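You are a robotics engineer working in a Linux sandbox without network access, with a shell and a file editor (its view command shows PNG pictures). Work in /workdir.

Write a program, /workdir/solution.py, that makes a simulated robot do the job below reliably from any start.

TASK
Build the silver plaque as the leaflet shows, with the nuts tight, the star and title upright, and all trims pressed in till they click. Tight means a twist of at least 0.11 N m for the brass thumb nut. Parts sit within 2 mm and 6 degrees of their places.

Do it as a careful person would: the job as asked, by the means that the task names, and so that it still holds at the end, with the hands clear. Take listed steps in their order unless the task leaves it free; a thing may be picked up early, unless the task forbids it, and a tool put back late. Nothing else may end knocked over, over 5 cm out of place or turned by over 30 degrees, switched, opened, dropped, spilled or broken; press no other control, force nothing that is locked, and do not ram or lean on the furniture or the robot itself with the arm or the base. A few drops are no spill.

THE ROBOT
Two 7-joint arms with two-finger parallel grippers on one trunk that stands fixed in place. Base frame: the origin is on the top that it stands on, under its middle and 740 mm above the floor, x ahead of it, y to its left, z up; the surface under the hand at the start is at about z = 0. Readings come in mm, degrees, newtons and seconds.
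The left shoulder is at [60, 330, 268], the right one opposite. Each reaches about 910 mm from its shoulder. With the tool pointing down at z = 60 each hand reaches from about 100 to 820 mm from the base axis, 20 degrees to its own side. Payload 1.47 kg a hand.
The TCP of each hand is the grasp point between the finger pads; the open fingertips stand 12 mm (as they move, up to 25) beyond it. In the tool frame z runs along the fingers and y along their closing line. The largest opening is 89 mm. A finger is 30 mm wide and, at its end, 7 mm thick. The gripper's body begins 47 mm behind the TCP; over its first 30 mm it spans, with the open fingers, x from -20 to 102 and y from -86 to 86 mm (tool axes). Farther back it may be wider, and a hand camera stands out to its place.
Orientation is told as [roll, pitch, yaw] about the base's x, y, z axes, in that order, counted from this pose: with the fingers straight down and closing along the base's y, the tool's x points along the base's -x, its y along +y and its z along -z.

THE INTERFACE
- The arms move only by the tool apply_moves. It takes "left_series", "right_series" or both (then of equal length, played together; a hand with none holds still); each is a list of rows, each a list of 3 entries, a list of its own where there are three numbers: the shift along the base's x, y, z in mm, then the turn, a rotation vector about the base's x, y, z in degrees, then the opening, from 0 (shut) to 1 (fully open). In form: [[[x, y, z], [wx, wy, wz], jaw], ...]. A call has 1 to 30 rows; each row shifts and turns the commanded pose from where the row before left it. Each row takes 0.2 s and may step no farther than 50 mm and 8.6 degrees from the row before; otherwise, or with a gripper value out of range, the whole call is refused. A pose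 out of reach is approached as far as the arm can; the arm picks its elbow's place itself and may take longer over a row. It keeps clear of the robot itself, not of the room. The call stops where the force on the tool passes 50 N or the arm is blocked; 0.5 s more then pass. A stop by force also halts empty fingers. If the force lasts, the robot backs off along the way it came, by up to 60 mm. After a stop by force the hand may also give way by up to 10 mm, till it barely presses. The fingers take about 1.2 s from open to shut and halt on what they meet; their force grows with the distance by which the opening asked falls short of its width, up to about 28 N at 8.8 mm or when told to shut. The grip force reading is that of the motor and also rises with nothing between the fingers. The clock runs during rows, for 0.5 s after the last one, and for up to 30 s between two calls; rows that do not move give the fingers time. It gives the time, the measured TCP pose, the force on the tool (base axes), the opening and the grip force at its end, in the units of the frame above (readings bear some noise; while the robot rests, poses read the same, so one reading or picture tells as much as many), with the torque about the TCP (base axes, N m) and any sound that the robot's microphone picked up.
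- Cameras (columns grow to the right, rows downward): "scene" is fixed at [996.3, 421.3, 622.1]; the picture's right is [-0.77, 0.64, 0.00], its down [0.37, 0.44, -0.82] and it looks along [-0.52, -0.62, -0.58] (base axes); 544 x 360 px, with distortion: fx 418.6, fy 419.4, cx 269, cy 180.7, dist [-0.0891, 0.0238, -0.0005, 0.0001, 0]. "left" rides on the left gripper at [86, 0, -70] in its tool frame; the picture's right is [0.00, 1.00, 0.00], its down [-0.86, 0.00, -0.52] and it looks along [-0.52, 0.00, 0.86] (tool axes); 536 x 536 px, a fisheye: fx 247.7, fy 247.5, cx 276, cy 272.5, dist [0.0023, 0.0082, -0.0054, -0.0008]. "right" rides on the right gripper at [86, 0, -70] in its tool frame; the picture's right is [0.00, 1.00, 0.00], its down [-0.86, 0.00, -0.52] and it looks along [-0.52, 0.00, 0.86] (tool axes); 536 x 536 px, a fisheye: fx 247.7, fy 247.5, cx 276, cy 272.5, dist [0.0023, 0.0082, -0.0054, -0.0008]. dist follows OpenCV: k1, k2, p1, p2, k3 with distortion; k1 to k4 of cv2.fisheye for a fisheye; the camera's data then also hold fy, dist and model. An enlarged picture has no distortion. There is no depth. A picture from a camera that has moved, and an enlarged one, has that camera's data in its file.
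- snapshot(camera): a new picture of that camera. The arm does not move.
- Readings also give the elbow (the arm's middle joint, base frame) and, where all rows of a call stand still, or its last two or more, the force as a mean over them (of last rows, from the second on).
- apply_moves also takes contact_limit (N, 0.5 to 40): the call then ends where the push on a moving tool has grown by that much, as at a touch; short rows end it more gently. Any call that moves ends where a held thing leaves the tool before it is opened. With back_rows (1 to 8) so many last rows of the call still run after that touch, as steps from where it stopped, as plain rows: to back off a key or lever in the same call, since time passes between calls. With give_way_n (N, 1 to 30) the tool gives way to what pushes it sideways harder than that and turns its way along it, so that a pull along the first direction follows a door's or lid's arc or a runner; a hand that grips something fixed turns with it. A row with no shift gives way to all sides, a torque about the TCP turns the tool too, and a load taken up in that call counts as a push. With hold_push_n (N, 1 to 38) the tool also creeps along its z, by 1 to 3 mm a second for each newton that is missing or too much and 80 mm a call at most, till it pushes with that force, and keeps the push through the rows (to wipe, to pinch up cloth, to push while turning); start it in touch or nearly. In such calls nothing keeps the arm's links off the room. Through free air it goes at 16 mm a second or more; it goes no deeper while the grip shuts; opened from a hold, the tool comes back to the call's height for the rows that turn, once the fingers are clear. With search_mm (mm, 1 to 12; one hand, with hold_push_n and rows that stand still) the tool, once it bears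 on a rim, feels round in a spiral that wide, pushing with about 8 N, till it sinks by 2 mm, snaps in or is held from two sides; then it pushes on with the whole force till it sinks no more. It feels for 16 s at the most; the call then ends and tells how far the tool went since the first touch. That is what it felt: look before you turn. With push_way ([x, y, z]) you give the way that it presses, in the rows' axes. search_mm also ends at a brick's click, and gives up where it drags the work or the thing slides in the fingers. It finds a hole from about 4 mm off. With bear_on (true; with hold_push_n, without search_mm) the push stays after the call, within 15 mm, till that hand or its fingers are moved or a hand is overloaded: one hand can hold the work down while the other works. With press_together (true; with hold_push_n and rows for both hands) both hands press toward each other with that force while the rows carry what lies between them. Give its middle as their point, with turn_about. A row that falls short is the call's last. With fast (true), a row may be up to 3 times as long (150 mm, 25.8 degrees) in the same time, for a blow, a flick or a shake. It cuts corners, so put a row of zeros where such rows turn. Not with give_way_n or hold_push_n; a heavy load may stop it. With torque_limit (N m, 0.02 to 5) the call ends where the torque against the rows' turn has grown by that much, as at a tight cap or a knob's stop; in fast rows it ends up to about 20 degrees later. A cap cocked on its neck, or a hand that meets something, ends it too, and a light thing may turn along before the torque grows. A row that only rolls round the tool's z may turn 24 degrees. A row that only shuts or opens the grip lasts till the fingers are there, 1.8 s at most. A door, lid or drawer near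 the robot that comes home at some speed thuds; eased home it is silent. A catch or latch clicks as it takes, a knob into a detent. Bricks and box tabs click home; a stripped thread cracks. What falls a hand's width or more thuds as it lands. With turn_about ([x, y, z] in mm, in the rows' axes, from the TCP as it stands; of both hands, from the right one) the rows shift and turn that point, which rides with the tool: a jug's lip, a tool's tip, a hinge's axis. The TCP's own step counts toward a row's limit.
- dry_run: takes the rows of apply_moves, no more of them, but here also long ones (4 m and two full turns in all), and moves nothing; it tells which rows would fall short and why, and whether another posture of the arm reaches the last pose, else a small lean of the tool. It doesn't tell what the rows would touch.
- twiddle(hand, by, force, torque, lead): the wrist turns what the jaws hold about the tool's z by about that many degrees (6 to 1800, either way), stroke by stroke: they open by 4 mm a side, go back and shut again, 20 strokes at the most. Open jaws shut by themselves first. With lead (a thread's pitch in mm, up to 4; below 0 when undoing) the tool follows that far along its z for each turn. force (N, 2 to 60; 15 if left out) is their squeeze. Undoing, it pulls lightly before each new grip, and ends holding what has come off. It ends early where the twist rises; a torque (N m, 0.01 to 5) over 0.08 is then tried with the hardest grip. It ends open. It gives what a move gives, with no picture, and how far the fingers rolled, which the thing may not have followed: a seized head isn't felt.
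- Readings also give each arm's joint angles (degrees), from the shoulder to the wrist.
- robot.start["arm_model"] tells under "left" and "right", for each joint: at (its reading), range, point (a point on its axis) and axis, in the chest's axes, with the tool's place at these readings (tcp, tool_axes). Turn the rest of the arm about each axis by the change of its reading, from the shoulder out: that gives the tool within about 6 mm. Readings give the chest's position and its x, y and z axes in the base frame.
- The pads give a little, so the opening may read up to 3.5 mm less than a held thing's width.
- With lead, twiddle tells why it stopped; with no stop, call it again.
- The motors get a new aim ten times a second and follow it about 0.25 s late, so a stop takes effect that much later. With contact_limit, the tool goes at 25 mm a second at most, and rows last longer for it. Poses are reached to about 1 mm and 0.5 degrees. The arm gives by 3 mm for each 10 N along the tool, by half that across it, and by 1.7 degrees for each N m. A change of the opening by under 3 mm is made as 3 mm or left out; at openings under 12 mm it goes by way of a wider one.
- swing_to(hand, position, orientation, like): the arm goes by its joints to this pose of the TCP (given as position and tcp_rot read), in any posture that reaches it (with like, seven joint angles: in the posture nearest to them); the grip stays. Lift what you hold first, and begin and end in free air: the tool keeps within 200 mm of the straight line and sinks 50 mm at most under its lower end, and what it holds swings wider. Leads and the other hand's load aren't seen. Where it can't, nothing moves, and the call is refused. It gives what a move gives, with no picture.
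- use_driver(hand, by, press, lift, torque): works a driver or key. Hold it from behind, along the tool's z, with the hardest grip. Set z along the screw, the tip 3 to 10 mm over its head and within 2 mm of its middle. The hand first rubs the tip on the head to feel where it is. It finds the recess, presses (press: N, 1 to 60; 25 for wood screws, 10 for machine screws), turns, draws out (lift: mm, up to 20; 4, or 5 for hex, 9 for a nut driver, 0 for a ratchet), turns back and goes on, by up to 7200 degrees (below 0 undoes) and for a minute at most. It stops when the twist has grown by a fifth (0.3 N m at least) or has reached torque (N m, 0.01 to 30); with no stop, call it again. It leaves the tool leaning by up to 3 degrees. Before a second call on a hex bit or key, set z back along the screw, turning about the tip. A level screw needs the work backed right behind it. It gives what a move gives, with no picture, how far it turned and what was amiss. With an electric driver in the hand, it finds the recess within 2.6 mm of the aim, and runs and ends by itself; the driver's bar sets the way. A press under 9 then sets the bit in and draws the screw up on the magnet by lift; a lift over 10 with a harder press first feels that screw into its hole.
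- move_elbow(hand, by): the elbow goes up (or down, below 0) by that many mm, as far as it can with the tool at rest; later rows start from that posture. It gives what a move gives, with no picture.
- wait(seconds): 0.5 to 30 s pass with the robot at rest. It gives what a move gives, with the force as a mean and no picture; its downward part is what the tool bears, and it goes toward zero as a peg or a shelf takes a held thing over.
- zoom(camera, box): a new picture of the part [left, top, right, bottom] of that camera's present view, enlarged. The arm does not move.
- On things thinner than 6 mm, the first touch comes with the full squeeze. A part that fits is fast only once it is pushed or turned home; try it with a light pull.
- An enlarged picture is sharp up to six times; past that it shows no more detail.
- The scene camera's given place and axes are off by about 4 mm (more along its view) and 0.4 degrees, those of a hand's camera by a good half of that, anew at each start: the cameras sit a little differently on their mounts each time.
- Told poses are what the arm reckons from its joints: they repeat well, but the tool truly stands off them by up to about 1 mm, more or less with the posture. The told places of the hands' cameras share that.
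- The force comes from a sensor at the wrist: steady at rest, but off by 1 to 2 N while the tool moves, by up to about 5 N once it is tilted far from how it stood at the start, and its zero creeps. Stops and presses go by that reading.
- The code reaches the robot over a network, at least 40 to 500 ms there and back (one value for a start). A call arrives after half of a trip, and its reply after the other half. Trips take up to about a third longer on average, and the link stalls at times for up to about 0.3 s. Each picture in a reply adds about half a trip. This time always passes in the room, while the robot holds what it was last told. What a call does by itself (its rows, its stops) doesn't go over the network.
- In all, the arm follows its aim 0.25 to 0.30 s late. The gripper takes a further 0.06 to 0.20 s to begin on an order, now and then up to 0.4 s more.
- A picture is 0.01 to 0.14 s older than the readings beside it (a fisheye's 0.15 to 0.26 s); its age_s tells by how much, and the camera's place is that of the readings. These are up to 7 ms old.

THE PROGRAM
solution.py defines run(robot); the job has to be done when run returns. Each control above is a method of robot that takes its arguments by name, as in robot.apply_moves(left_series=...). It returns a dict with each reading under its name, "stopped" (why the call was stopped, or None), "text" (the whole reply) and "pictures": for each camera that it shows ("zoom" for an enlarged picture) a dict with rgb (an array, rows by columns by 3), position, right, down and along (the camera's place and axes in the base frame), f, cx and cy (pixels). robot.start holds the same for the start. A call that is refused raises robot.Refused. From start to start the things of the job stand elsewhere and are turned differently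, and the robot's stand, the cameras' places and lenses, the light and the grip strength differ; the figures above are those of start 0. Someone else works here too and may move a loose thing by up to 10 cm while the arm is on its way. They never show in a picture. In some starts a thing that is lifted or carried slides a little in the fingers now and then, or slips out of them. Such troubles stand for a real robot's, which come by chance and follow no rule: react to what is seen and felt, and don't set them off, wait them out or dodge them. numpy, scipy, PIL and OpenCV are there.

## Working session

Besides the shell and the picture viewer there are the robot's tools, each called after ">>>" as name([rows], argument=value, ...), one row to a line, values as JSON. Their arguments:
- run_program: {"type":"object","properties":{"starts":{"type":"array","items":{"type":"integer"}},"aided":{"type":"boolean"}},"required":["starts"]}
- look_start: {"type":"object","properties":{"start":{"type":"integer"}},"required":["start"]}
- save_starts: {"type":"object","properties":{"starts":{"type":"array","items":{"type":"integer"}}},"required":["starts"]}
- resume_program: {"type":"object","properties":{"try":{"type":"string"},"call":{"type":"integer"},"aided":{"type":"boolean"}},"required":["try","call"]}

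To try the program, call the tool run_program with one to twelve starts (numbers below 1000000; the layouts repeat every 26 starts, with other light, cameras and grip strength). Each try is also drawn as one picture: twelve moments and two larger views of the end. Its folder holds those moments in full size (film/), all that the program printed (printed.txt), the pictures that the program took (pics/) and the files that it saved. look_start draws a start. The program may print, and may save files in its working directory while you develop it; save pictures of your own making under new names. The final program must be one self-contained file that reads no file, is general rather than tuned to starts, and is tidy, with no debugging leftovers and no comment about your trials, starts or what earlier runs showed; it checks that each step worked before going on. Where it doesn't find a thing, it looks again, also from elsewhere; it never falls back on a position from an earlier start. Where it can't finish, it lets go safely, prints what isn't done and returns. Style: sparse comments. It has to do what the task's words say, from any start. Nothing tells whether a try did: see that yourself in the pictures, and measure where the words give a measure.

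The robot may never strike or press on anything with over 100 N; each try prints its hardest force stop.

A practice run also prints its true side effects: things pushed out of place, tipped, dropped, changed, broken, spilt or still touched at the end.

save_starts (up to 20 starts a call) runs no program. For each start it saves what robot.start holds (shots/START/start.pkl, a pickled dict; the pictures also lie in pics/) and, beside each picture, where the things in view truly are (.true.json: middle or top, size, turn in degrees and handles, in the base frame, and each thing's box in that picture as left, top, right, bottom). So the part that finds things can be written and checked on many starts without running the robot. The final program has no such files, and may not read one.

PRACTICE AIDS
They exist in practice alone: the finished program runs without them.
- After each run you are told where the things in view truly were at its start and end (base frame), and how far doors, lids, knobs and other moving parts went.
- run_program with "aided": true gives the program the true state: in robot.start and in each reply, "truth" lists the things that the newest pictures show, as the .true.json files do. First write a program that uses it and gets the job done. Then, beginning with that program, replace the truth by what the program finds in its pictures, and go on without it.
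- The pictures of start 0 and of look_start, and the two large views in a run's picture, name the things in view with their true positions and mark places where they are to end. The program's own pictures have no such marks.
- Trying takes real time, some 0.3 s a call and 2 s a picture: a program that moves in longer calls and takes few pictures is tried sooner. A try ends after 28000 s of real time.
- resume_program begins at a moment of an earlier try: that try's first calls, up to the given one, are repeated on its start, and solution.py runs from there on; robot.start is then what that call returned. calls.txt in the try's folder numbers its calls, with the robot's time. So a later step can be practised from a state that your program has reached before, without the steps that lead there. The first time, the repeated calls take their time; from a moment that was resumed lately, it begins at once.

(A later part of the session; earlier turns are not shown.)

```bash
cd /workdir && cat src/h_job.py
```

```text
FIRST_TURN = 200.0  # by which a nut is turned as it is set on its post


class Job:
    def __init__(self, robot):
        self.rig = Rig(robot)
        self.left, self.right = self.rig.left, self.rig.right
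        self.bench = Bench(self.rig)
        self.stale, self.clicks, self.foiled = True, 0, []

    def steps(self):
        """(what is to be done, method, arguments), in the leaflet's order."""
        steps = [("finding the parts", self.find_parts), ("setting the small parts upright", self.tidy_all),
                 ("readying the right hand", self.change_hands)]
        steps += [(sheet.name, self.lay, sheet) for sheet in SHEETS]
        steps += [("parking the right hand", self.park, self.right)]
        steps += [("collar", self.put_collar, flat(*corner, FRONT)) for corner in CORNERS]
        steps += [("nut", self.put_nut, flat(*corner, NUT_BASE)) for corner in CORNERS]
        return steps + [(kind.name, self.put_trim, kind, seat) for kind, seat in TRIMS]

    def persist(self, name, step, *arguments):
        for _ in range(7):
            try:
                step(*arguments)
                return True
            except Trouble as trouble:
                print(f"{name}: {trouble}")
                self.let_go()
        return False

    def let_go(self):
        """Sets down what the hands hold and lifts them off the work."""
        self.stale = True
        for arm in (self.left, self.right):
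            try:
                if arm.load and arm.gap >= arm.load.least - 4:
                    arm.rise()
                    self.put_back(arm)
            except Trouble as trouble:
                print(f"setting down: {trouble}")
            try:
                if arm.aim[2, 3] < SAFE_HEIGHT - 3 or arm.load:
                    self.release(arm, 5)
                    arm.travel(upright(arm.aim, max(SAFE_HEIGHT, arm.aim[2, 3])))
            except Trouble as trouble:
                print(f"backing off: {trouble}")

    def put_back(self, arm):
        arm.travel(shifted(arm.load.goal, UP * 25))
        arm.feel(27, 2.0, 1.5)
        self.release(arm, 6)

    def park(self, arm):
        goal = pose((450, -600 if arm is self.right else 420, 270), tool_axes(90 * arm.sign))
        if apart(goal, arm.aim) > 5:
            arm.travel(goal)

    def find_parts(self):
        bench, left = self.bench, self.left
        if not bench.sheets:
            bench.spot_sheets(bench.overview(self.right, 470, -300))
        self.park(self.right)
        if bench.tray is None:
            bench.find_tray()
        left.opening = 36
        if not left.mount.known:
            bench.calibrate(left)
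        bench.see_plaque(left)
        self.refresh()

    def change_hands(self):
        self.park(self.left)
        self.right.opening = 50
        self.bench.calibrate(self.right)

    def refresh(self):
        if self.stale:
            self.park(self.right)
            self.bench.survey()
            self.stale = False

    # Picking up and setting down

    def choose(self, options):
        """The best of the grips, with those counted down that are like one that has failed."""
        def promise(grip):
            return grip.score - sum(5 * ramp(norm(grip.goal[:3, 3] - goal[:3, 3]), 8, 0) for goal in self.foiled
                                    if abs(grip.goal[:3, 1] @ goal[:3, 1]) > 0.9)

        return max(options, key=promise, default=None)

    def close_on(self, arm, grip, above):
        """Feels its way round the part from that far above, and grips it."""
        self.foiled.append(grip.goal)
        way = grip.goal[:3, 2]
        hover = shifted(grip.goal, -way * above)
        arm.go(hover, step=15)
        arm.settle(hover, 0.6)
        if arm.feel(above, 3.5, 2.5, way):
            if arm.off(grip.goal)[0] @ way > 1.5:
                raise Trouble(f"the fingers met something over the {grip.kind.name}")
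            arm.feel(-1.0, way=way)
        arm.grip(grip.least - 7)
        if not grip.least - 3.5 < arm.gap < grip.width + (4 if grip.kind is STAR else 2.5):
            raise Trouble(f"the fingers missed the {grip.kind.name}")
        grip.held[:3, 3] += arm.off(grip.goal)[0] @ grip.goal[:3, :3] * (1, 0, 1)
        arm.load = grip

    def take(self, arm, grip, above):
        self.close_on(arm, grip, above)
        arm.rise()
        self.foiled.pop()

    @staticmethod
    def release(arm, spare):
        arm.load = None
        arm.grip(min(arm.gap + spare, 89))
        arm.rise()

    def confirm(self, part, grip):
        """Looks at the part from above the grip, and tells whether it still lies as it was thought to."""
        arm, kind = self.left, part.kind
        arm.travel(shifted(grip.goal, UP * 45), grip.opening)
        view = tinted(arm.look(around(carry(part.at, kind.points), 14)), kind.colour, part.at[:3, 3])
        at, quality = fit([view], kind.solid, part.at, (1.5, 1.5, 0, 0, 0, 2 * bool(kind.period)), (3, 2, 1, 1),
                          tinted_edge)
        return apart(at, part.at) < 2 and (quality + coverage([view], kind, at)) / 2 > min(0.5, part.quality - 0.15)

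    def pick(self, part, plan):
        """Picks the part up by the best grip that plan gives for it, if there is one."""
        grip = self.choose(plan(part))
        if grip and (part.misses or not self.confirm(part, grip)):
            self.bench.look_again(part)
            grip = self.choose(plan(part))
            if grip:
                self.left.travel(shifted(grip.goal, UP * 45), grip.opening)
        if grip:
            part.misses += 1
            top = carry(part.at, part.kind.points)[:, 2].max()
            self.take(self.left, grip, top + 5 + tip_reach(grip.width) - grip.goal[2, 3])
            self.bench.loose.remove(part)
        return grip

    def check_held(self, arm, grip):
        """Takes in by a look how the part sits in the fingers."""
        kind = grip.kind
        if kind in SHEETS:
            view = arm.look(carry(arm.at @ grip.held, around(kind.face.points))).riding()
            tries = [fit([view], kind.face, grip.held, (2, 1, 0.7, 1, 1, 1), (3, 2, 1, 1)),
                     fit([view], kind.face, grip.held, (8, 2, 4, 3, 10, 3), (9, 6, 3, 2, 1, 1))]
        else:
            middle = carry(grip.held, kind.middle)
            view = tinted(arm.look(carry(arm.at, around(middle[None], 34))).riding(), kind.colour, middle)
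            tries = [fit([view], kind.solid, grip.held, loose, reaches, tinted_edge) for loose, reaches in (
                ((1.5, 0.3, 0, 0, 0, 2 * (kind is STAR)), (3, 2, 1, 1)),
                ((6, 0.3, 3, 0, 12, 3 * (kind is STAR)), (7, 4, 2, 1, 1)))]
        held, quality = surest([tries[0], (tries[1][0], tries[1][1] - 0.12)])
        if quality > (0.6 if kind in SHEETS else 0.4):
            grip.held = held

    def hand_over(self, giver, taker):
        """Turns the held part over by passing it to the other hand."""
        kind, lay = giver.load.kind, giver.load.goal @ giver.load.held
        if kind in KINDS:
            lay = flat(*lay[:2, 3], carry(lay, kind.points)[:, 2].min() + kind.depth)
        giver.travel(pose((450, 25 * giver.sign, 190), tool_axes(90 * giver.sign, 88)))
        self.check_held(giver, giver.load)
        grip = counter_grip(taker, giver.load, giver.at)
        try:
            taker.travel(shifted(grip.goal, -180 * grip.goal[:3, 2]), grip.opening)
            self.close_on(taker, grip, 14)
            grip.goal = lay @ inverse(grip.held)
        finally:
            free = giver if taker.load else taker
            free.load = None
            free.grip(free.gap + 8)
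            free.go(shifted(free.aim, -180 * free.aim[:3, 2]), step=20)
            self.park(free)
        return grip

    def next_yaw(self, kind, at):
        """The yaw that the hand needs for the next pick of a part that lies so, or None if it has a choice."""
        if kind is TITLE and tilt_of(at) < 35:
            return yaw_of(at) - yaw_of(self.bench.plaque) + 90
        return bearing(at[:3, 2]) + 180 if 35 < tilt_of(at) < 150 else None

    def set_down(self, arm, lean):
        """Sets the held part on a free spot of the tray, with the hand leaning by so much."""
        grip, kind, bench = arm.load, arm.load.kind, self.bench
        obstacles, options = bench.obstacles(), []
        spots = carry(bench.tray, box(np.arange(-65, 130, 15), np.arange(-85, 86, 17), [TRAY]))
        margin = min(norm(kind.points[:, :2]).max(), 20)
        spots = [(obstacles.room(spot + np.vstack(rings((margin, 5.5), (margin / 2, 5.5)))), spot) for spot in spots]
        for yaw in arm.sign * (np.arange(70, 126, 18) if lean > 35 else np.arange(45, 270, 20)):
            axes = tool_axes(yaw, lean)
            lies = pose(axes=axes) @ grip.held
            under = (*carry(lies, kind.middle)[:2], carry(lies, kind.points)[:, 2].min())
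            for space, spot in spots:
                goal, then = pose(spot - under, axes), self.next_yaw(kind, lies)
                if space > 10 and (then is None or abs(wrap(then - self.left.middle(spot))) < 100):
                    room = obstacles.hand_room(goal, grip.width + 8)
                    if room > 2 and arm.strain(goal) < WRIST_RANGE:
                        effort = (apart(goal, arm.aim) + abs(wrap(yaw - yaw_of_tool(arm.aim))) / 2
                                  + 5 * max(norm(carry(goal, WRIST)[:2] - (380, 280 * arm.sign)) - 150, 0))
                        options.append((min(room, 5) + space / 4 - effort / 100, goal))
        if not options:
            raise Trouble(f"there is no free spot for the {kind.name}")
        grip.goal = max(options, key=lambda option: option[0])[1]
        arm.travel(shifted(grip.goal, UP * 22))
        arm.feel(16, 3.5, 3.0)
        if arm.at[2, 3] > grip.goal[2, 3] + 2:
            arm.feel(10, 2.0, 0.8)
        bench.loose.append(Part(kind, arm.at @ grip.held, 0.0))
        self.release(arm, 8)
        self.park(self.right)
        bench.look_again(bench.loose[-1])

    def tidy_grips(self, part):
        offsets = (0,) if part.face_down else (-CORNER, -6, 0, 6, CORNER)
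        for grip in grips(self.left, part.kind, part.at, square_holds, self.bench.obstacles(part), offsets,
                          (4.0, 2.5, 1.0, -0.3)):
            # A part with a flat underside falls upright by itself from a slant; one on a pin or tab topples.
            slant = righting(grip)[1]
            grip.score -= max(0, slant - 24) / 8 if part.kind.foot is None else slant / 2.5
            grip.score -= abs(part.at[:3, 2] @ grip.goal[:3, 1]) * 10
            yield grip

    def tidy(self, part):
        """Lifts a part that lies badly and sets it down better; tells whether it could be gripped."""
        grip = self.pick(part, self.tidy_grips)
        if grip and part.face_down:
            self.hand_over(self.left, self.right)
            self.set_down(self.right, 0)
        elif grip:
            self.set_down(self.left, righting(grip)[0])
        return bool(grip)

    def tidy_all(self):
        self.refresh()
        for _ in range(16):
            tilted = [part for part in self.bench.loose if tilt_of(part.at) > 5 and part.misses < 2]
            if not any(self.tidy(part) for part in sorted(tilted, key=lambda p: apart(p.at, self.left.aim))):
                break

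    def fetch(self, kind, seat):
        """Picks up a part of that kind so that it can be set on the seat."""
        bench, arm = self.bench, self.left

        def plan(part):
            if tilt_of(part.at) > 5:
                return []
            obstacles = bench.obstacles(part)
            return placeable(arm, grips(arm, kind, part.at, square_holds, obstacles, OFFSETS[kind], (4.0, 2.5, 1.0)),
                             bench.plaque @ seat, obstacles)

        self.refresh()
        for _ in range(7):
            parts = [part for part in bench.loose if part.kind is kind]
            parts.sort(key=lambda p: 3 * p.misses - 10 * min(p.quality, 0.6) - max((g.score for g in plan(p)), default=-9))
            if not parts:
                raise Trouble(f"no {kind.name} is to be seen")
            grip = self.pick(parts[0], plan)
            if grip:
                return grip
            if any(self.tidy(part) for part in parts):
                continue
            if not parts[0].misses:
                parts[0].misses += 1
                bench.look_again(parts[0])
            elif not any(way(part) for way in (self.lift_out, self.make_room, self.draw_out) for part in parts):
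                break
        raise Trouble(f"the {kind.name} lies where it cannot be gripped")

    def lift_out(self, part):
        """Gets a part out of a tight place by any grip."""
        grip = self.pick(part, lambda part: rough_grips(self.left, part.kind, part.at, self.bench.obstacles(part)))
        if grip:
            self.set_down(self.left, 0)
        return bool(grip)

    def make_room(self, part):
        near = [other for other in self.bench.loose if other is not part and apart(other.at, part.at) < 45]
        part.misses += 1
        return part.misses < 5 and any(map(self.tidy, sorted(near, key=lambda other: apart(other.at, part.at))))

    def draw_out(self, part):
        """Draws a part along under the fingertips, toward more room."""
        arm = self.left
        for goal, shift in drags(arm, part.kind, part.at, self.bench.obstacles(part)):
            arm.travel(shifted(goal, UP * 15), 0)
            arm.feel(19, 2.5, 1.8)
            arm.play([arm.row(-1.2 * UP)] + [arm.row(shift / 6)] * 6, contact_limit=12)
            arm.rise()
            self.bench.look_again(part)
            return True
        return False

    # Fitting

    def insert(self, arm, grip, goal, rim, sink):
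        """Lowers the held part to goal. It meets a post or a hole at the height rim, and has to sink on from there."""
        bottom = carry(goal, grip.held[:3, 3])[2]
        hover = shifted(goal, UP * (rim - bottom + 2.5))
        arm.go(shifted(hover, UP * 8), hover, step=8)
        arm.settle(hover, 0.35, grip.held[:3, 3])

        def sunk():
            return rim - carry(arm.at, grip.held[:3, 3])[2]

        wanted = max(sink, rim - bottom - 1.2) if grip.kind in (*GEMS, TITLE) else sink
        if arm.feel(8.5) and sunk() < wanted:
            arm.press(9, lambda: sunk() > wanted)
        if sunk() < sink:
            arm.search(3.5)
        if sunk() < sink:
            raise Trouble(f"the {grip.kind.name} does not go in")
        if sunk() > 4 and arm.at[2, 3] > goal[2, 3] + 1:
            arm.feel(arm.at[2, 3] - goal[2, 3] + 1, 3.0, 2.0)

    @staticmethod
    def touch(arm, point, yaw, above, opening=0.0):
        """How far over the point the fingertips meet something."""
        goal = pose(point + UP * tip_reach(opening), tool_axes(yaw))
        arm.travel(shifted(goal, UP * above), opening)
        arm.feel(above + 4, 2.0, 1.8)
        return arm.at[2, 3] - goal[2, 3]

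    def square_yaw(self, arm, turned):
        """A yaw that is turned by so much against the plaque, or by half a turn more."""
        middle = arm.middle(self.bench.plaque[:3, 3])
        return middle + wrap(yaw_of(self.bench.plaque) + turned - middle, 180)

    def bring(self, arm, grip, seat, target, rim, sink, yaw):
        """Lowers the held part onto its seat, with the hand as near to that yaw as room allows."""
        bench, kind = self.bench, grip.kind

        def best(yaw):
            options = placings(arm, grip, bench.plaque @ seat, bench.obstacles())
            if not options or -grip.held[2, 2] < np.cos(np.radians(4 if kind is NUT else 12)):
                raise Trouble(f"the {kind.name} has shifted in the fingers")
            return max(options, key=lambda o: o[0] - abs(wrap(yaw_of_tool(o[1]) - yaw)) / 100)[1]

        bench.see_plaque(arm)
        above = shifted(best(yaw), UP * (POST_TOP + (40 if kind in SHEETS else 20) - seat[2, 3]))
        arm.travel(above, then=[pose(above[:3, 3], tool_axes(yaw - FIRST_TURN))] * (kind is NUT))
        # Part and seat are measured from one place, so that the camera's errors cancel.
        self.check_held(arm, grip)
        bench.sight(arm, target)
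        self.insert(arm, grip, best(yaw_of_tool(arm.aim)), rim, sink)
        if not kind.period:
            grip.held[1, 3] = 0
        dragged = (arm.at @ grip.held - bench.plaque @ seat)[:3, 3]
        bench.plaque = shifted(bench.plaque, dragged * (1, 1, 0))

    def lay(self, sheet):
        """Lays the sheet on the stack and pats it, on its ends too if it lies high."""
        arm, bench = self.right, self.bench
        self.park(self.left)
        if sheet in bench.laid:
            bench.see_plaque(arm)
        else:
            self.drop_in(sheet)
        for k, x in enumerate((0, 0) if sheet is MIRROR else (-22, 58, -56, -22)):
            point = carry(bench.plaque @ sheet.seat, (x, 0, sheet.height))
            high = self.touch(arm, point, self.square_yaw(arm, 90), POST_TOP + 8 - point[2], 20 * (sheet is MIRROR))
            if high > 2:
                arm.press(8)
            arm.rise()
            if k == 0 and high < 2:
                break
        if not -2.5 <= high <= 2:
            bench.laid.remove(sheet)
            bench.sheets[sheet] = shifted(bench.plaque @ sheet.seat, UP * max(high, 0))
            raise Trouble(f"the {sheet.name} is {high:.1f} mm off its height")

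    def drop_in(self, sheet):
        """Takes the sheet by its edges and lets it down over its posts, unless it is there already."""
        arm, bench = self.right, self.bench
        at = bench.see_sheet(arm, sheet)
        if at is None and sheet is not MIRROR:
            raise Trouble(f"the {sheet.name} is not to be seen")
        if at is None or at[2, 3] != CARD_REST:
            bench.see_plaque(arm)
        # In its seat the tile is hard to tell from the window round it; the pat shows whether it is there.
        if at is None or bench.seated(sheet):
            bench.sheets.pop(sheet, None)
            return bench.laid.append(sheet)
        obstacles = bench.obstacles(sheet)
        grip = self.choose(placeable(arm, sheet_grips(arm, sheet, at, obstacles), bench.plaque @ sheet.seat, obstacles))
        if not grip:
            raise Trouble(f"the {sheet.name} lies where it cannot be gripped")
        arm.travel(shifted(grip.goal, -35 * grip.goal[:3, 2]), grip.opening)
        self.take(arm, grip, 10)
        del bench.sheets[sheet]
        if tilt_of(at) > 3:
            arm.go(pose((*arm.aim[:2, 3], SAFE_HEIGHT + 2.5 * min(tilt_of(at), 35)), arm.aim[:3, :3]))
        if bench.upturned:
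            arm, grip = self.left, self.hand_over(arm, self.left)
        self.bring(arm, grip, sheet.seat, corner_posts(CORNERS, LEDGE), PIN_TOP if sheet is MIRROR else POST_TOP, 3.5,
                   yaw_of_tool(arm.aim))
        bench.laid.append(sheet)
        self.release(arm, 6)
        self.park(self.left)

    def has(self, kind, seat):
        return any(other is kind and at is seat for other, at in self.bench.fitted)

    def forget(self, seat):
        self.bench.fitted = [(kind, at) for kind, at in self.bench.fitted if at is not seat]

    def height_on(self, kind, seat):
        """How far over its seat the collar or nut on that post stands, by touch."""
        arm, top = self.left, carry(self.bench.plaque @ seat, UP * kind.height)
        if kind is NUT:
            return self.touch(arm, top, self.sweep(seat)[0], 16)
        return self.touch(arm, top, yaw_of_tool(arm.aim), 12, 9.5)

    def is_on(self, kind, seat):
        """Whether that post has its collar or nut; after trouble, one may have come off it or fallen onto it."""
        if self.stale:
            self.park(self.right)
            self.bench.see_plaque(self.left)
            self.forget(seat)
            if self.height_on(kind, seat) > -2.5:
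                self.bench.fitted.append((kind, seat))
            self.left.rise()
        return self.has(kind, seat)

    def put_collar(self, seat):
        arm, bench = self.left, self.bench
        if not self.is_on(COLLAR, seat):
            self.bring(arm, self.fetch(COLLAR, seat), seat, corner_posts([seat[:2, 3]], LEDGE), POST_TOP, 3.5, 90)
            bench.fitted.append((COLLAR, seat))
            self.release(arm, 6)
        high = self.height_on(COLLAR, seat)
        if high > 2:
            arm.press(10)
        arm.rise()
        if abs(high) > 2.5:
            raise Trouble(f"the collar is {high:.1f} mm off its height")

    def sweep(self, seat):
        """The first and the last yaw of a stroke over that post."""
        arm, place = self.left, carry(self.bench.plaque @ seat, UP * 28)
        yaws = list(arm.middle(place) + np.arange(140, -141, -10))
        obstacles = self.bench.obstacles()
        free = list(itertools.takewhile(
            lambda yaw: obstacles.hand_room(pose(place + UP * 20, tool_axes(yaw)), 24) > 5, yaws[6:]))
        return yaws[0], free[-1] if free else yaws[6]

    def put_nut(self, seat):
        arm, bench = self.left, self.bench
        if not self.is_on(NUT, seat):
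            self.start_nut(seat)
        high = self.height_on(NUT, seat)
        arm.rise(8)
        if high < -2.5:
            raise Trouble("the nut is not on its post")
        self.screw_down(seat, max(high, 0))
        bench.see_plaque(arm)
        high = self.touch(arm, carry(bench.plaque @ seat, UP * NUT.height), 90, 10)
        arm.rise()
        if abs(high) > 2:
            raise Trouble(f"the nut is {high:.1f} mm off its height")

    def start_nut(self, seat):
        """Sets a nut on its post and gives it a first turn about its own axis."""
        arm = self.left
        (first, last), lead = self.sweep(seat), shifted(seat, UP * (NUT_LEAD - NUT_BASE))
        grip = self.fetch(NUT, lead)
        self.bring(arm, grip, lead, corner_posts([seat[:2, 3]], NUT_BASE), POST_TOP, 1.2, first - 10)
        self.bench.fitted.append((NUT, seat))
        arm.load = None
        centre = inverse(pose(grip.held[:3, 3]))
        base, now = carry(arm.aim, grip.held[:3, 3]) - UP * 1.2, first + wrap(yaw_of_tool(arm.aim) - first + 150) - 150
        goals = [pose(base, tool_axes(yaw)) @ centre for yaw in np.arange(now, max(last, now - FIRST_TURN), -8)]
        arm.play(arm.rows(goals), goals[-1], torque_limit=0.15)
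        self.release(arm, 7)

    def screw_down(self, seat, high):
        """Turns the nut down from that height over its seat, stroke by stroke, until it is tight."""
        arm, width = self.left, NUT.ways[0][1]
        first, last = self.sweep(seat)
        count = int(np.ceil((first - last) / 23))
        angle, lead = (first - last) / count, (first - last) / 360

        def start():
            return pose(carry(self.bench.plaque @ seat, UP * (max(high, 0) + 3.5 + tip_reach(width))), tool_axes(first))

        arm.travel(shifted(start(), UP * 16), width + 7, [pose(start()[:3, 3], tool_axes(last))])
        arm.settle(shifted(start(), UP * 16), 0.35)
        if arm.feel(16, 4, 2.5):
            raise Trouble("the fingers do not get round the nut")
        for _ in range(int(4000 / (first - last))):
            shut, sink = width - 3, np.clip(high, 0, lead)
            rows = [arm.row(opening=shut), arm.row(-1.6 * UP, opening=shut)]
            rows += [arm.row(by=-angle * UP, opening=shut)] * count
            rows += [arm.row(), arm.row((1.6 - sink) * UP)] + [arm.row(by=angle * UP)] * count
            high -= lead
            if arm.play(rows, start(), torque_limit=0.11) or high < -2:
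                arm.grip(width + 7)
                arm.go(pose(start()[:3, 3], tool_axes(yaw_of_tool(arm.aim))), start())
                tight = self.clinch(arm)
                arm.grip(width + 7)
                if tight:
                    return arm.rise()
                arm.go(pose(start()[:3, 3], tool_axes(yaw_of_tool(arm.aim))), start())
        raise Trouble("the nut does not get tight")

    @staticmethod
    def clinch(arm):
        """Turns slowly with the hardest grip, pushing so that the plaque stays; tells whether the twist held twice."""
        arm.grip(0)
        stops = 0
        for _ in range(7):
            rows = [arm.row(-2.5 * UP)] + [arm.row(by=-2 * UP)] * 8 + [arm.row(2.5 * UP)]
            stopped = arm.play(rows, torque_limit=0.17)
            stops = stops + 1 if stopped and "torque" in stopped else 0
            if stops == 2:
                return True
        return False

    def put_trim(self, kind, seat):
        arm, bench = self.left, self.bench
        if not self.has(kind, seat) and not self.fell_in(kind, seat):
            grip, self.clicks = self.fetch(kind, seat), self.rig.clicks
            target, rim = (MIDDLE_POST, PIN_TOP) if kind is STAR else (FRONT_FACE, FRONT + kind.depth)
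            self.bring(arm, grip, seat, target, rim, 2.0, 90)
            bench.fitted.append((kind, seat))
            self.release(arm, 4.5)
        place = self.check_trim(kind, seat)
        yaw = self.square_yaw(arm, 90 if kind is TITLE else 0)
        high = self.touch(arm, carry(place, UP * kind.height), yaw, 12)
        if high < 3:
            arm.press(42, lambda: self.rig.clicks > self.clicks)
        arm.rise()
        if self.rig.clicks == self.clicks:
            high = self.touch(arm, carry(place, UP * kind.height), yaw, 8)
            arm.rise()
            if high > 1:
                raise Trouble(f"the {kind.name} has not gone home")
            print(f"{kind.name}: it is down, but no click was heard")

    def fell_in(self, kind, seat):
        """Whether a loose trim has dropped into its place; if so, it counts as put there."""
        self.refresh()
        for part in self.bench.loose:
            off = inverse(self.bench.plaque @ seat) @ part.at
            turned = wrap(yaw_of(off), 72 if kind is STAR else 360) if kind.period else 0
            if part.kind is kind and norm(off[:2, 3]) < 1.5 and off[2, 3] < 3.5 and tilt_of(off) < 6 and abs(turned) < 4:
                self.bench.loose.remove(part)
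                self.bench.fitted.append((kind, seat))
                self.clicks = self.rig.clicks
                return True
        return False

    def check_trim(self, kind, seat):
        """The trim's pose, after a look that shows it in its place and the right way up."""
        arm, bench = self.left, self.bench
        bench.see_plaque(arm)
        place = bench.plaque @ seat
        view = tinted(arm.look(around(carry(place, kind.points), 14)), kind.colour, place[:3, 3])
        at, quality = fit([view], kind.solid, place, (1.5, 1.5, 0, 0, 0, 5 * bool(kind.period)), (3, 2, 1, 1), tinted_edge)
        if kind is TITLE:
            reading, clearness = read_title([view], at)
            at = at @ flat(0, 0, 0, 180 * (clearness > 0.3 and reading[:3, 0] @ at[:3, 0] < 0))
        if quality < 0.3 or abs(yaw_of(inverse(place) @ at)) > 5:
            self.forget(seat)
            raise Trouble(f"the {kind.name} is not in its place")
        return at


def run(robot):
    job = Job(robot)
    steps = job.steps()
    while steps and job.persist(*steps[0]):
        steps.pop(0)
    for arm in (job.right, job.left):
        job.persist(f"parking the {arm.side} hand", job.park, arm)
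    print("Not done: " + ", ".join(step[0] for step in steps) if steps else "The plaque is built.")
```

```bash
cd /workdir && cat src/g_bench.py
```

```text
class Part:
    def __init__(self, kind, at, quality):
        self.kind, self.at, self.quality, self.misses = kind, at, quality, 0

    @property
    def face_down(self):
        """Whether it is the star or the title and cannot be righted by leaning the hand."""
        return bool(self.kind.period) and tilt_of(self.at) > 140


class Bench:
    """What lies where on the table, as the hands' cameras show it."""

    def __init__(self, rig):
        self.left, self.right = rig.left, rig.right
        self.plaque, self.tray, self.upturned = None, None, False
        self.sheets, self.stands, self.laid, self.loose, self.fitted = {}, {}, [], [], []

    def obstacles(self, without=None):
        things = [(self.tray, loop) for loop in TRAY_LOOPS]
        things += [(at, piece) for sheet, at in self.stands.items() for piece in sheet.stand]
        things += [(self.plaque, oblong(170, 126, BOARD))]
        things += [(self.plaque @ sheet.seat, bar) for sheet in self.laid for bar in sheet.bars]
        things += [(self.plaque, ring(3.2, POST_TOP, 12, *corner)) for corner in CORNERS]
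        things += [(self.plaque, ring(2.6, PIN_TOP, 12, WINDOW_X)), (self.plaque, ring(5.0, SHOULDER, 12, WINDOW_X))]
        things += [(self.plaque @ seat, kind.points) for kind, seat in self.fitted]
        things += [(at, sheet.points) for sheet, at in self.sheets.items() if sheet is not without]
        return Obstacles(things + [(part.at, part.kind.points) for part in self.loose if part is not without])

    @property
    def front(self):
        return max([BOARD] + [sheet.seat[2, 3] + SHEET for sheet in self.laid])

    def overviews(self, arm):
        """Wide views of the table: from where the hand is, then from other places."""
        if arm.aim[2, 3] < SAFE_HEIGHT:
            arm.travel(upright(arm.aim, 135))
        yield arm.look()
        for x, y in ((470, 300), (470, 50), (600, -50), (420, 400), (360, -200)):
            yield self.overview(arm, x, y * arm.sign)

    @staticmethod
    def overview(arm, x, y):
        return arm.look_from(overhead(arm, (x, y), 270))

    @staticmethod
    def laid_out(view, z):
        return TopView(view, (290, view.place[1] - 400), (690, view.place[1] + 400), z, 2.0)

    def find_tray(self):
        for view in self.overviews(self.left):
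            found = self.laid_out(view, 7).outlines(TRAY_LOOPS, ["silver"])
            if found and found[0][0] > 0.6:
                self.tray = shifted(found[0][1], -UP * 7)
                return
        raise Trouble("the tray is not to be seen")

    def spot_plaque(self, view):
        found = self.laid_out(view, 16).outlines(BOARD_LOOPS, ["board"], 180)
        resting = [at for at in self.sheets.values() if at[2, 3] == CARD_REST]
        return [shifted(at, -UP * 16) for _, at in found
                if at[0, 3] < 640 and all(apart(at, other) > 60 for other in resting)][:2]

    def fit_plaque(self, arm, rough):
        """Looks closely at the board, and tells whether it is there."""
        covered = any(apart(at, rough) < 110 and at[2, 3] > self.front + 5 for at in self.sheets.values())
        view = arm.look_from(overhead(arm, rough[:3, 3], 270 if covered else 135),
                             carry(rough, around(BOARD_SOLID.points, 14)))
        view.hide([carry(at, sheet.points) for sheet, at in self.sheets.items()])
        at, quality = fit_about(view, BOARD_SOLID, rough, 20, (9, 9, 1, 0, 0, 5), ((4, 2, 1, 1), (12, 7, 4, 2, 1, 1)),
                                board_edge)
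        stayed = self.plaque is not None and apart(at, self.plaque) < 3
        if quality < (0.35 if stayed else 0.52) or abs(at[2, 3]) > 3.5:
            return False
        turned = [at, at @ flat(0, 0, 0, 180)]
        if self.plaque is None:
            # The middle post, which stands out against the smooth wood, is nearer to the top end.
            marks = [crispness(view, carry(a, POST_HEAD)) for a in turned]
            if max(marks) < max(6, 2.5 * min(marks)):
                return False
        else:
            marks = [a[:3, 0] @ self.plaque[:3, 0] for a in turned]
        self.plaque = shifted(turned[int(np.argmax(marks))], -UP * at[2, 3])
        return True

    def see_plaque(self, arm):
        if self.plaque is not None and self.fit_plaque(arm, self.plaque):
            return
        for view in self.overviews(arm):
            for rough in self.spot_plaque(view):
                if self.fit_plaque(arm, rough) or any(self.fit_plaque(arm, at) for at in self.spot_plaque(arm.look())[:1]):
                    return
        raise Trouble("the plaque back is not to be seen")

    def sight(self, arm, target):
        """Corrects the plaque's pose by the posts or holes that the held part goes to, as far as they show."""
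        view = arm.look(carry(self.plaque, around(target.points, 14)))
        view.hide([carry(view.tool @ arm.load.held, arm.load.kind.points)])
        if view.shows(view.project(carry(self.plaque, target.points))).mean() < 0.2:
            return
        loose = (1.5, 1.5, 0, 0, 0, np.ptp(target.points[:, 0]) > 50)
        at, quality = surest(fit([view], target, self.plaque, loose, (reach, 1.3, 0.8, 0.8),
                                 first_edge if target is FRONT_FACE else any_edge) for reach in (1.3, 2.5))
        if quality < 0.4:
            raise Trouble("the plaque is not where it was")
        self.plaque = at

    def spot_sheet(self, view, sheet, levels, colours):
        """(score, pose) of what looks like the sheet, best first; what is known to be another sheet scores less."""
        others = {**{other: self.plaque @ other.seat for other in self.laid}, **self.sheets}
        taken = [at @ flat(WINDOW_X * (sheet is MIRROR), 0, 0) for other, at in others.items() if other is not sheet]
        found = [(score - 0.3 * any(apart(at, other) < 14 for other in taken), shifted(at, -UP * sheet.height))
                 for z in levels for score, at in self.laid_out(view, z).outlines(sheet.loops, colours, sheet.period)]
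        places = []
        for score, at in sorted(found, key=lambda f: -f[0]):
            if 325 < at[0, 3] < 655 and all(apart(at, other) > 25 for _, other in places):
                places.append((score, at))
        return places

    def spot_leaning(self, view, sheet, colours):
        """(score, pose) of what looks like the sheet on the slopes that rest against the plaque."""
        rim = np.vstack([oblong(170, 126, BOARD), oblong(134, 90, self.front), np.c_[CORNERS, [POST_TOP] * 4]])
        found = []
        for way, tilt in itertools.product(range(0, 360, 30), (45, 65)):
            axes = turn(UP * way) @ turn((0, tilt, 0))
            props = rim[rim[:, 2] < np.ptp(sheet.points[:, 1]) * np.sin(np.radians(tilt))]
            slope = self.plaque @ pose(axes[:, 2] * (props @ axes[:, 2]).max(), axes)
            seen = view.within(slope)
            if seen.place[2] > 0.5 * norm(seen.place):
                top = TopView(seen, (-95, -140), (115, 140), sheet.height, 2.0)
                found += [(score, slope @ shifted(at, -UP * sheet.height))
                          for score, at in top.outlines(sheet.loops, colours, sheet.period)]
        return sorted(((score, at) for score, at in found if 10 < at[2, 3] < 75 and apart(at, self.plaque) < 125),
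                      key=lambda f: -f[0])

    def spot_sheets(self, view):
        for sheet in sorted(SHEETS, key=lambda s: s is MIRROR):
            found = self.spot_sheet(view, sheet, [CARD_REST + SHEET], [sheet.colour])
            if found and found[0][0] > 0.55:
                self.sheets[sheet] = found[0][1]

    @staticmethod
    def resting(arm, sheet, rough):
        """A close view of the sheet, and its pose if it lies on its rests."""
        view = arm.look_from(overhead(arm, carry(rough, UP * 70), max(135, rough[2, 3] + 110)),
                             carry(rough, around(sheet.points, 18)))
        at, quality = fit_about(view, sheet.face, flat(*rough[:2, 3], CARD_REST, yaw_of(rough)), 9, (9, 9, 2, 0, 0, 4),
                                [(reach, 5, 3, 2, 1, 1) for reach in (5, 10)])
        rests = quality > 0.68 and abs(at[2, 3] - CARD_REST) < (1.8 if arm.mount.known else 11)
        return view, flat(*at[:2, 3], CARD_REST, yaw_of(at)) if rests and side_shown(view, sheet, at) else None

    def fit_sheet(self, arm, sheet, rough):
        """Looks closely at the sheet, from three sides if it is off its rests, and tells whether it is there."""
        view, at = self.resting(arm, sheet, rough)
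        if at is not None:
            self.stands.setdefault(sheet, flat(*at[:2, 3], 0, wrap(yaw_of(at), 90)))
        else:
            over = (*carry(rough, UP * 100)[:2], max(160, rough[2, 3] + 125))
            views = [view] + [arm.look_from(pose(over, tool_axes(yaw * arm.sign)), carry(rough, around(sheet.points, 18)))
                              for yaw in (80, 180)]
            at, quality = locate_sheet(views, sheet, rough)
            covered = apart(at, self.plaque) < 30 and at[2, 3] < sheet.seat[2, 3] - 2.5
            if quality < 0.55 or covered or not side_shown(view, sheet, at):
                return False
        self.sheets[sheet], self.upturned = at, side_shown(view, sheet, at) == "back"
        return True

    def see_sheet(self, arm, sheet):
        """The sheet's pose, or None if no view shows it."""
        if sheet in self.sheets and self.fit_sheet(arm, sheet, self.sheets.pop(sheet)):
            return self.sheets[sheet]
        colours = [sheet.colour] + ["brown"] * (sheet is not MIRROR)
        for view in self.overviews(arm):
            found = self.spot_sheet(view, sheet, (5, 19, 40, 62), colours) + self.spot_leaning(view, sheet, colours)[:1]
            if any(self.fit_sheet(arm, sheet, rough) for _, rough in sorted(found, key=lambda f: -f[0])[:2]):
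                return self.sheets[sheet]
        return None

    def seated(self, sheet):
        off = inverse(self.plaque @ sheet.seat) @ self.sheets[sheet]
        square = abs(wrap(yaw_of(off), sheet.period)) < 4 and tilt_of(off) < 2
        return square and norm(off[:3, 3]) < 2.5 and not self.upturned

    def calibrate(self, arm):
        """Finds how the camera sits on the hand, from views of one card at different rolls of the wrist."""
        for sheet in (BLUE, BROWN, RED) if arm is self.left else (BROWN, RED, BLUE):
            at = self.resting(arm, sheet, self.sheets[sheet])[1] if sheet in self.sheets else None
            if at is None:
                continue
            views = []
            for yaw, height, over in ((65, 130, 1), (65, 150, 0), (150, 150, 0), (235, 150, 0), (250, 130, 1)):
                axes = tool_axes(yaw * arm.sign)
                views.append(arm.look_from(pose((*at[:2, 3], height) - axes @ (over * CAMERA[0, 3], 0, 0), axes),
                                           carry(at, around(sheet.points, 12))))
            at, quality = calibrate(views, sheet.face, at, (9, 9, 0.1, 0.1, 0.1, 3), (9, 5, 3, 2, 1, 1))
            arm.mount.known = quality > 0.6
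            if arm.mount.known:
                return
            arm.mount.fix = np.eye(4)
        self.spot_sheets(self.overview(arm, 470, -200))
        raise Trouble("no card shows well enough to check the camera by")

    def examine(self, kind, rough, doubt=False):
        """The small part near rough, seen from three sides, or from five if there is doubt; else None."""
        arm, frame, views = self.left, around(rough[None], 38 if kind.period else 24), []
        for yaws in ((70, 160, 245), (115, 205)):
            views += [arm.look_from(pose((*rough[:2], max(SAFE_HEIGHT, rough[2] + 85)), tool_axes(yaw)), frame, 36)
                      for yaw in sorted(yaws, reverse=yaw_of_tool(arm.aim) % 360 > 160)]
            at, quality = locate(views, kind, rough)
            if quality < 0.3 or (quality > 0.6 and not doubt):
                break
        if quality <= 0.4 or any(apart(at, self.plaque @ seat) < 7 for _, seat in self.fitted):
            return None
        floor = self.obstacles().level_under(at[:3, 3])
        gap = min((level - at[2, 3] for level in (floor, floor + kind.depth)), key=abs)
        return Part(kind, shifted(at, UP * gap) if tilt_of(at) < 1 and abs(gap) < 2.2 else at, quality)

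    def look_again(self, part):
        self.loose.remove(part)
        found = self.examine(part.kind, carry(part.at, part.kind.middle), part.misses > 0)
        if found is None or any(apart(found.at, other.at) < 8 for other in self.loose):
            raise Trouble(f"the {part.kind.name} is no longer where it was")
        part.at, part.quality = found.at, found.quality
        self.loose.append(part)

    def wanted(self, kind):
        return kind.count - sum(other is kind for other, _ in self.fitted)

    def missing(self):
        return [kind for kind in KINDS if sum(part.kind is kind for part in self.loose) < self.wanted(kind)]

    def tile(self, x, y, yaw):
        """A view of a piece of the table, and the small parts that show in it."""
        view = self.left.look_from(pose((x, y, 230), tool_axes(yaw)), around(np.array([[x, y, 10.0]]), 105), 36)
        bare = copy.copy(view)
        bare.hidden = view.hidden.copy()
        bare.hide([carry(self.plaque, box((-85, 85), (-63, 63), (0, BOARD))),
                   carry(self.plaque, box((-67, 67), (-45, 45), (BOARD, self.front)))]
                  + [carry(self.plaque @ seat, kind.points) for kind, seat in self.fitted]
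                  + [carry(at, sheet.points) for sheet, at in self.sheets.items()])
        return view, TopView(bare, (max(x - 120, 305), y - 130), (x + 120, y + 130), 10).small_parts()

    def on_plaque(self, yaw):
        """The small parts that show on the plaque from that side."""
        middle = self.plaque[:3, 3]
        view = self.left.look_from(pose((*middle[:2], 200), tool_axes(yaw)), carry(self.plaque, around(BOARD_SOLID.points)))
        view.hide([carry(self.plaque @ seat, kind.points) for kind, seat in self.fitted])
        return [found for found in TopView(view, middle - 105, middle + 105, self.front + 5).small_parts()
                if (abs(carry(inverse(self.plaque), found[2][:3, 3])[:2]) < (95, 73)).all()]

    def take_in(self, sightings, known, kinds, alike=True):
        """Adds the sighted parts of these kinds; those not known to lie there are looked at closely."""
        places = []
        for kind, _, at in sorted(sightings, key=lambda found: -found[1]):
            if not any(other.covers(there, at[:3, 3]) for other, there in places):
                places.append((kind, at))
        # A part on its edge may have looked like another of its colour.
        places = [(kind, at) for seen, at in places for kind in kinds
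                  if kind is seen or (alike and kind.colour == seen.colour
                                      and all(apart(at, part.at) > 20 for part in self.loose))]
        while places:
            kind, at = places.pop(int(np.argmin([apart(at, self.left.aim) for _, at in places])))
            same = [part for part in known + self.loose
                    if part.kind is kind and norm(carry(part.at, kind.middle)[:2] - at[:2, 3]) < 6]
            part = same[0] if same else self.examine(kind, at[:3, 3])
            if part and not any(apart(part.at, other.at) < 8 for other in self.loose):
                self.loose.append(part)

    def survey(self):
        """Finds the small parts: round the tray first, and farther off while any is missing."""
        known, self.loose = self.loose, []
        y = self.tray[1, 3]
        views, found = zip(*(self.tile(*place, 180) for place in
                             ((400, y - 90), (560, y - 90), (560, y + 90), (400, y + 90))))
        tray, quality = fit(views, TRAY_FACE, self.tray, (9, 9, 0, 0, 0, 4), (9, 5, 3, 2, 1.5))
        if quality < 0.25:
            self.find_tray()
            raise Trouble("the tray has moved")
        if apart(tray, self.tray) > 1.5:
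            known = []
        self.tray = tray
        self.take_in(sum(found, []), known, [kind for kind in KINDS if self.wanted(kind)], alike=False)
        self.take_in(sum(found, []), [], [kind for kind in self.missing() if kind.period])
        if self.missing():
            self.see_plaque(self.left)
        for yaw in (90, 170, 250):
            if self.missing():
                self.take_in(self.on_plaque(yaw), [], self.missing())
        for dy, x, yaw in ((-130, 430, 240), (-130, 590, 120), (-330, 590, 120), (-330, 430, 120),
                           (70, 430, 110), (70, 600, 240), (250, 560, 180), (250, 400, 180)):
            if self.missing():
                self.take_in(self.tile(x, y + dy, yaw)[1], [], self.missing())
```

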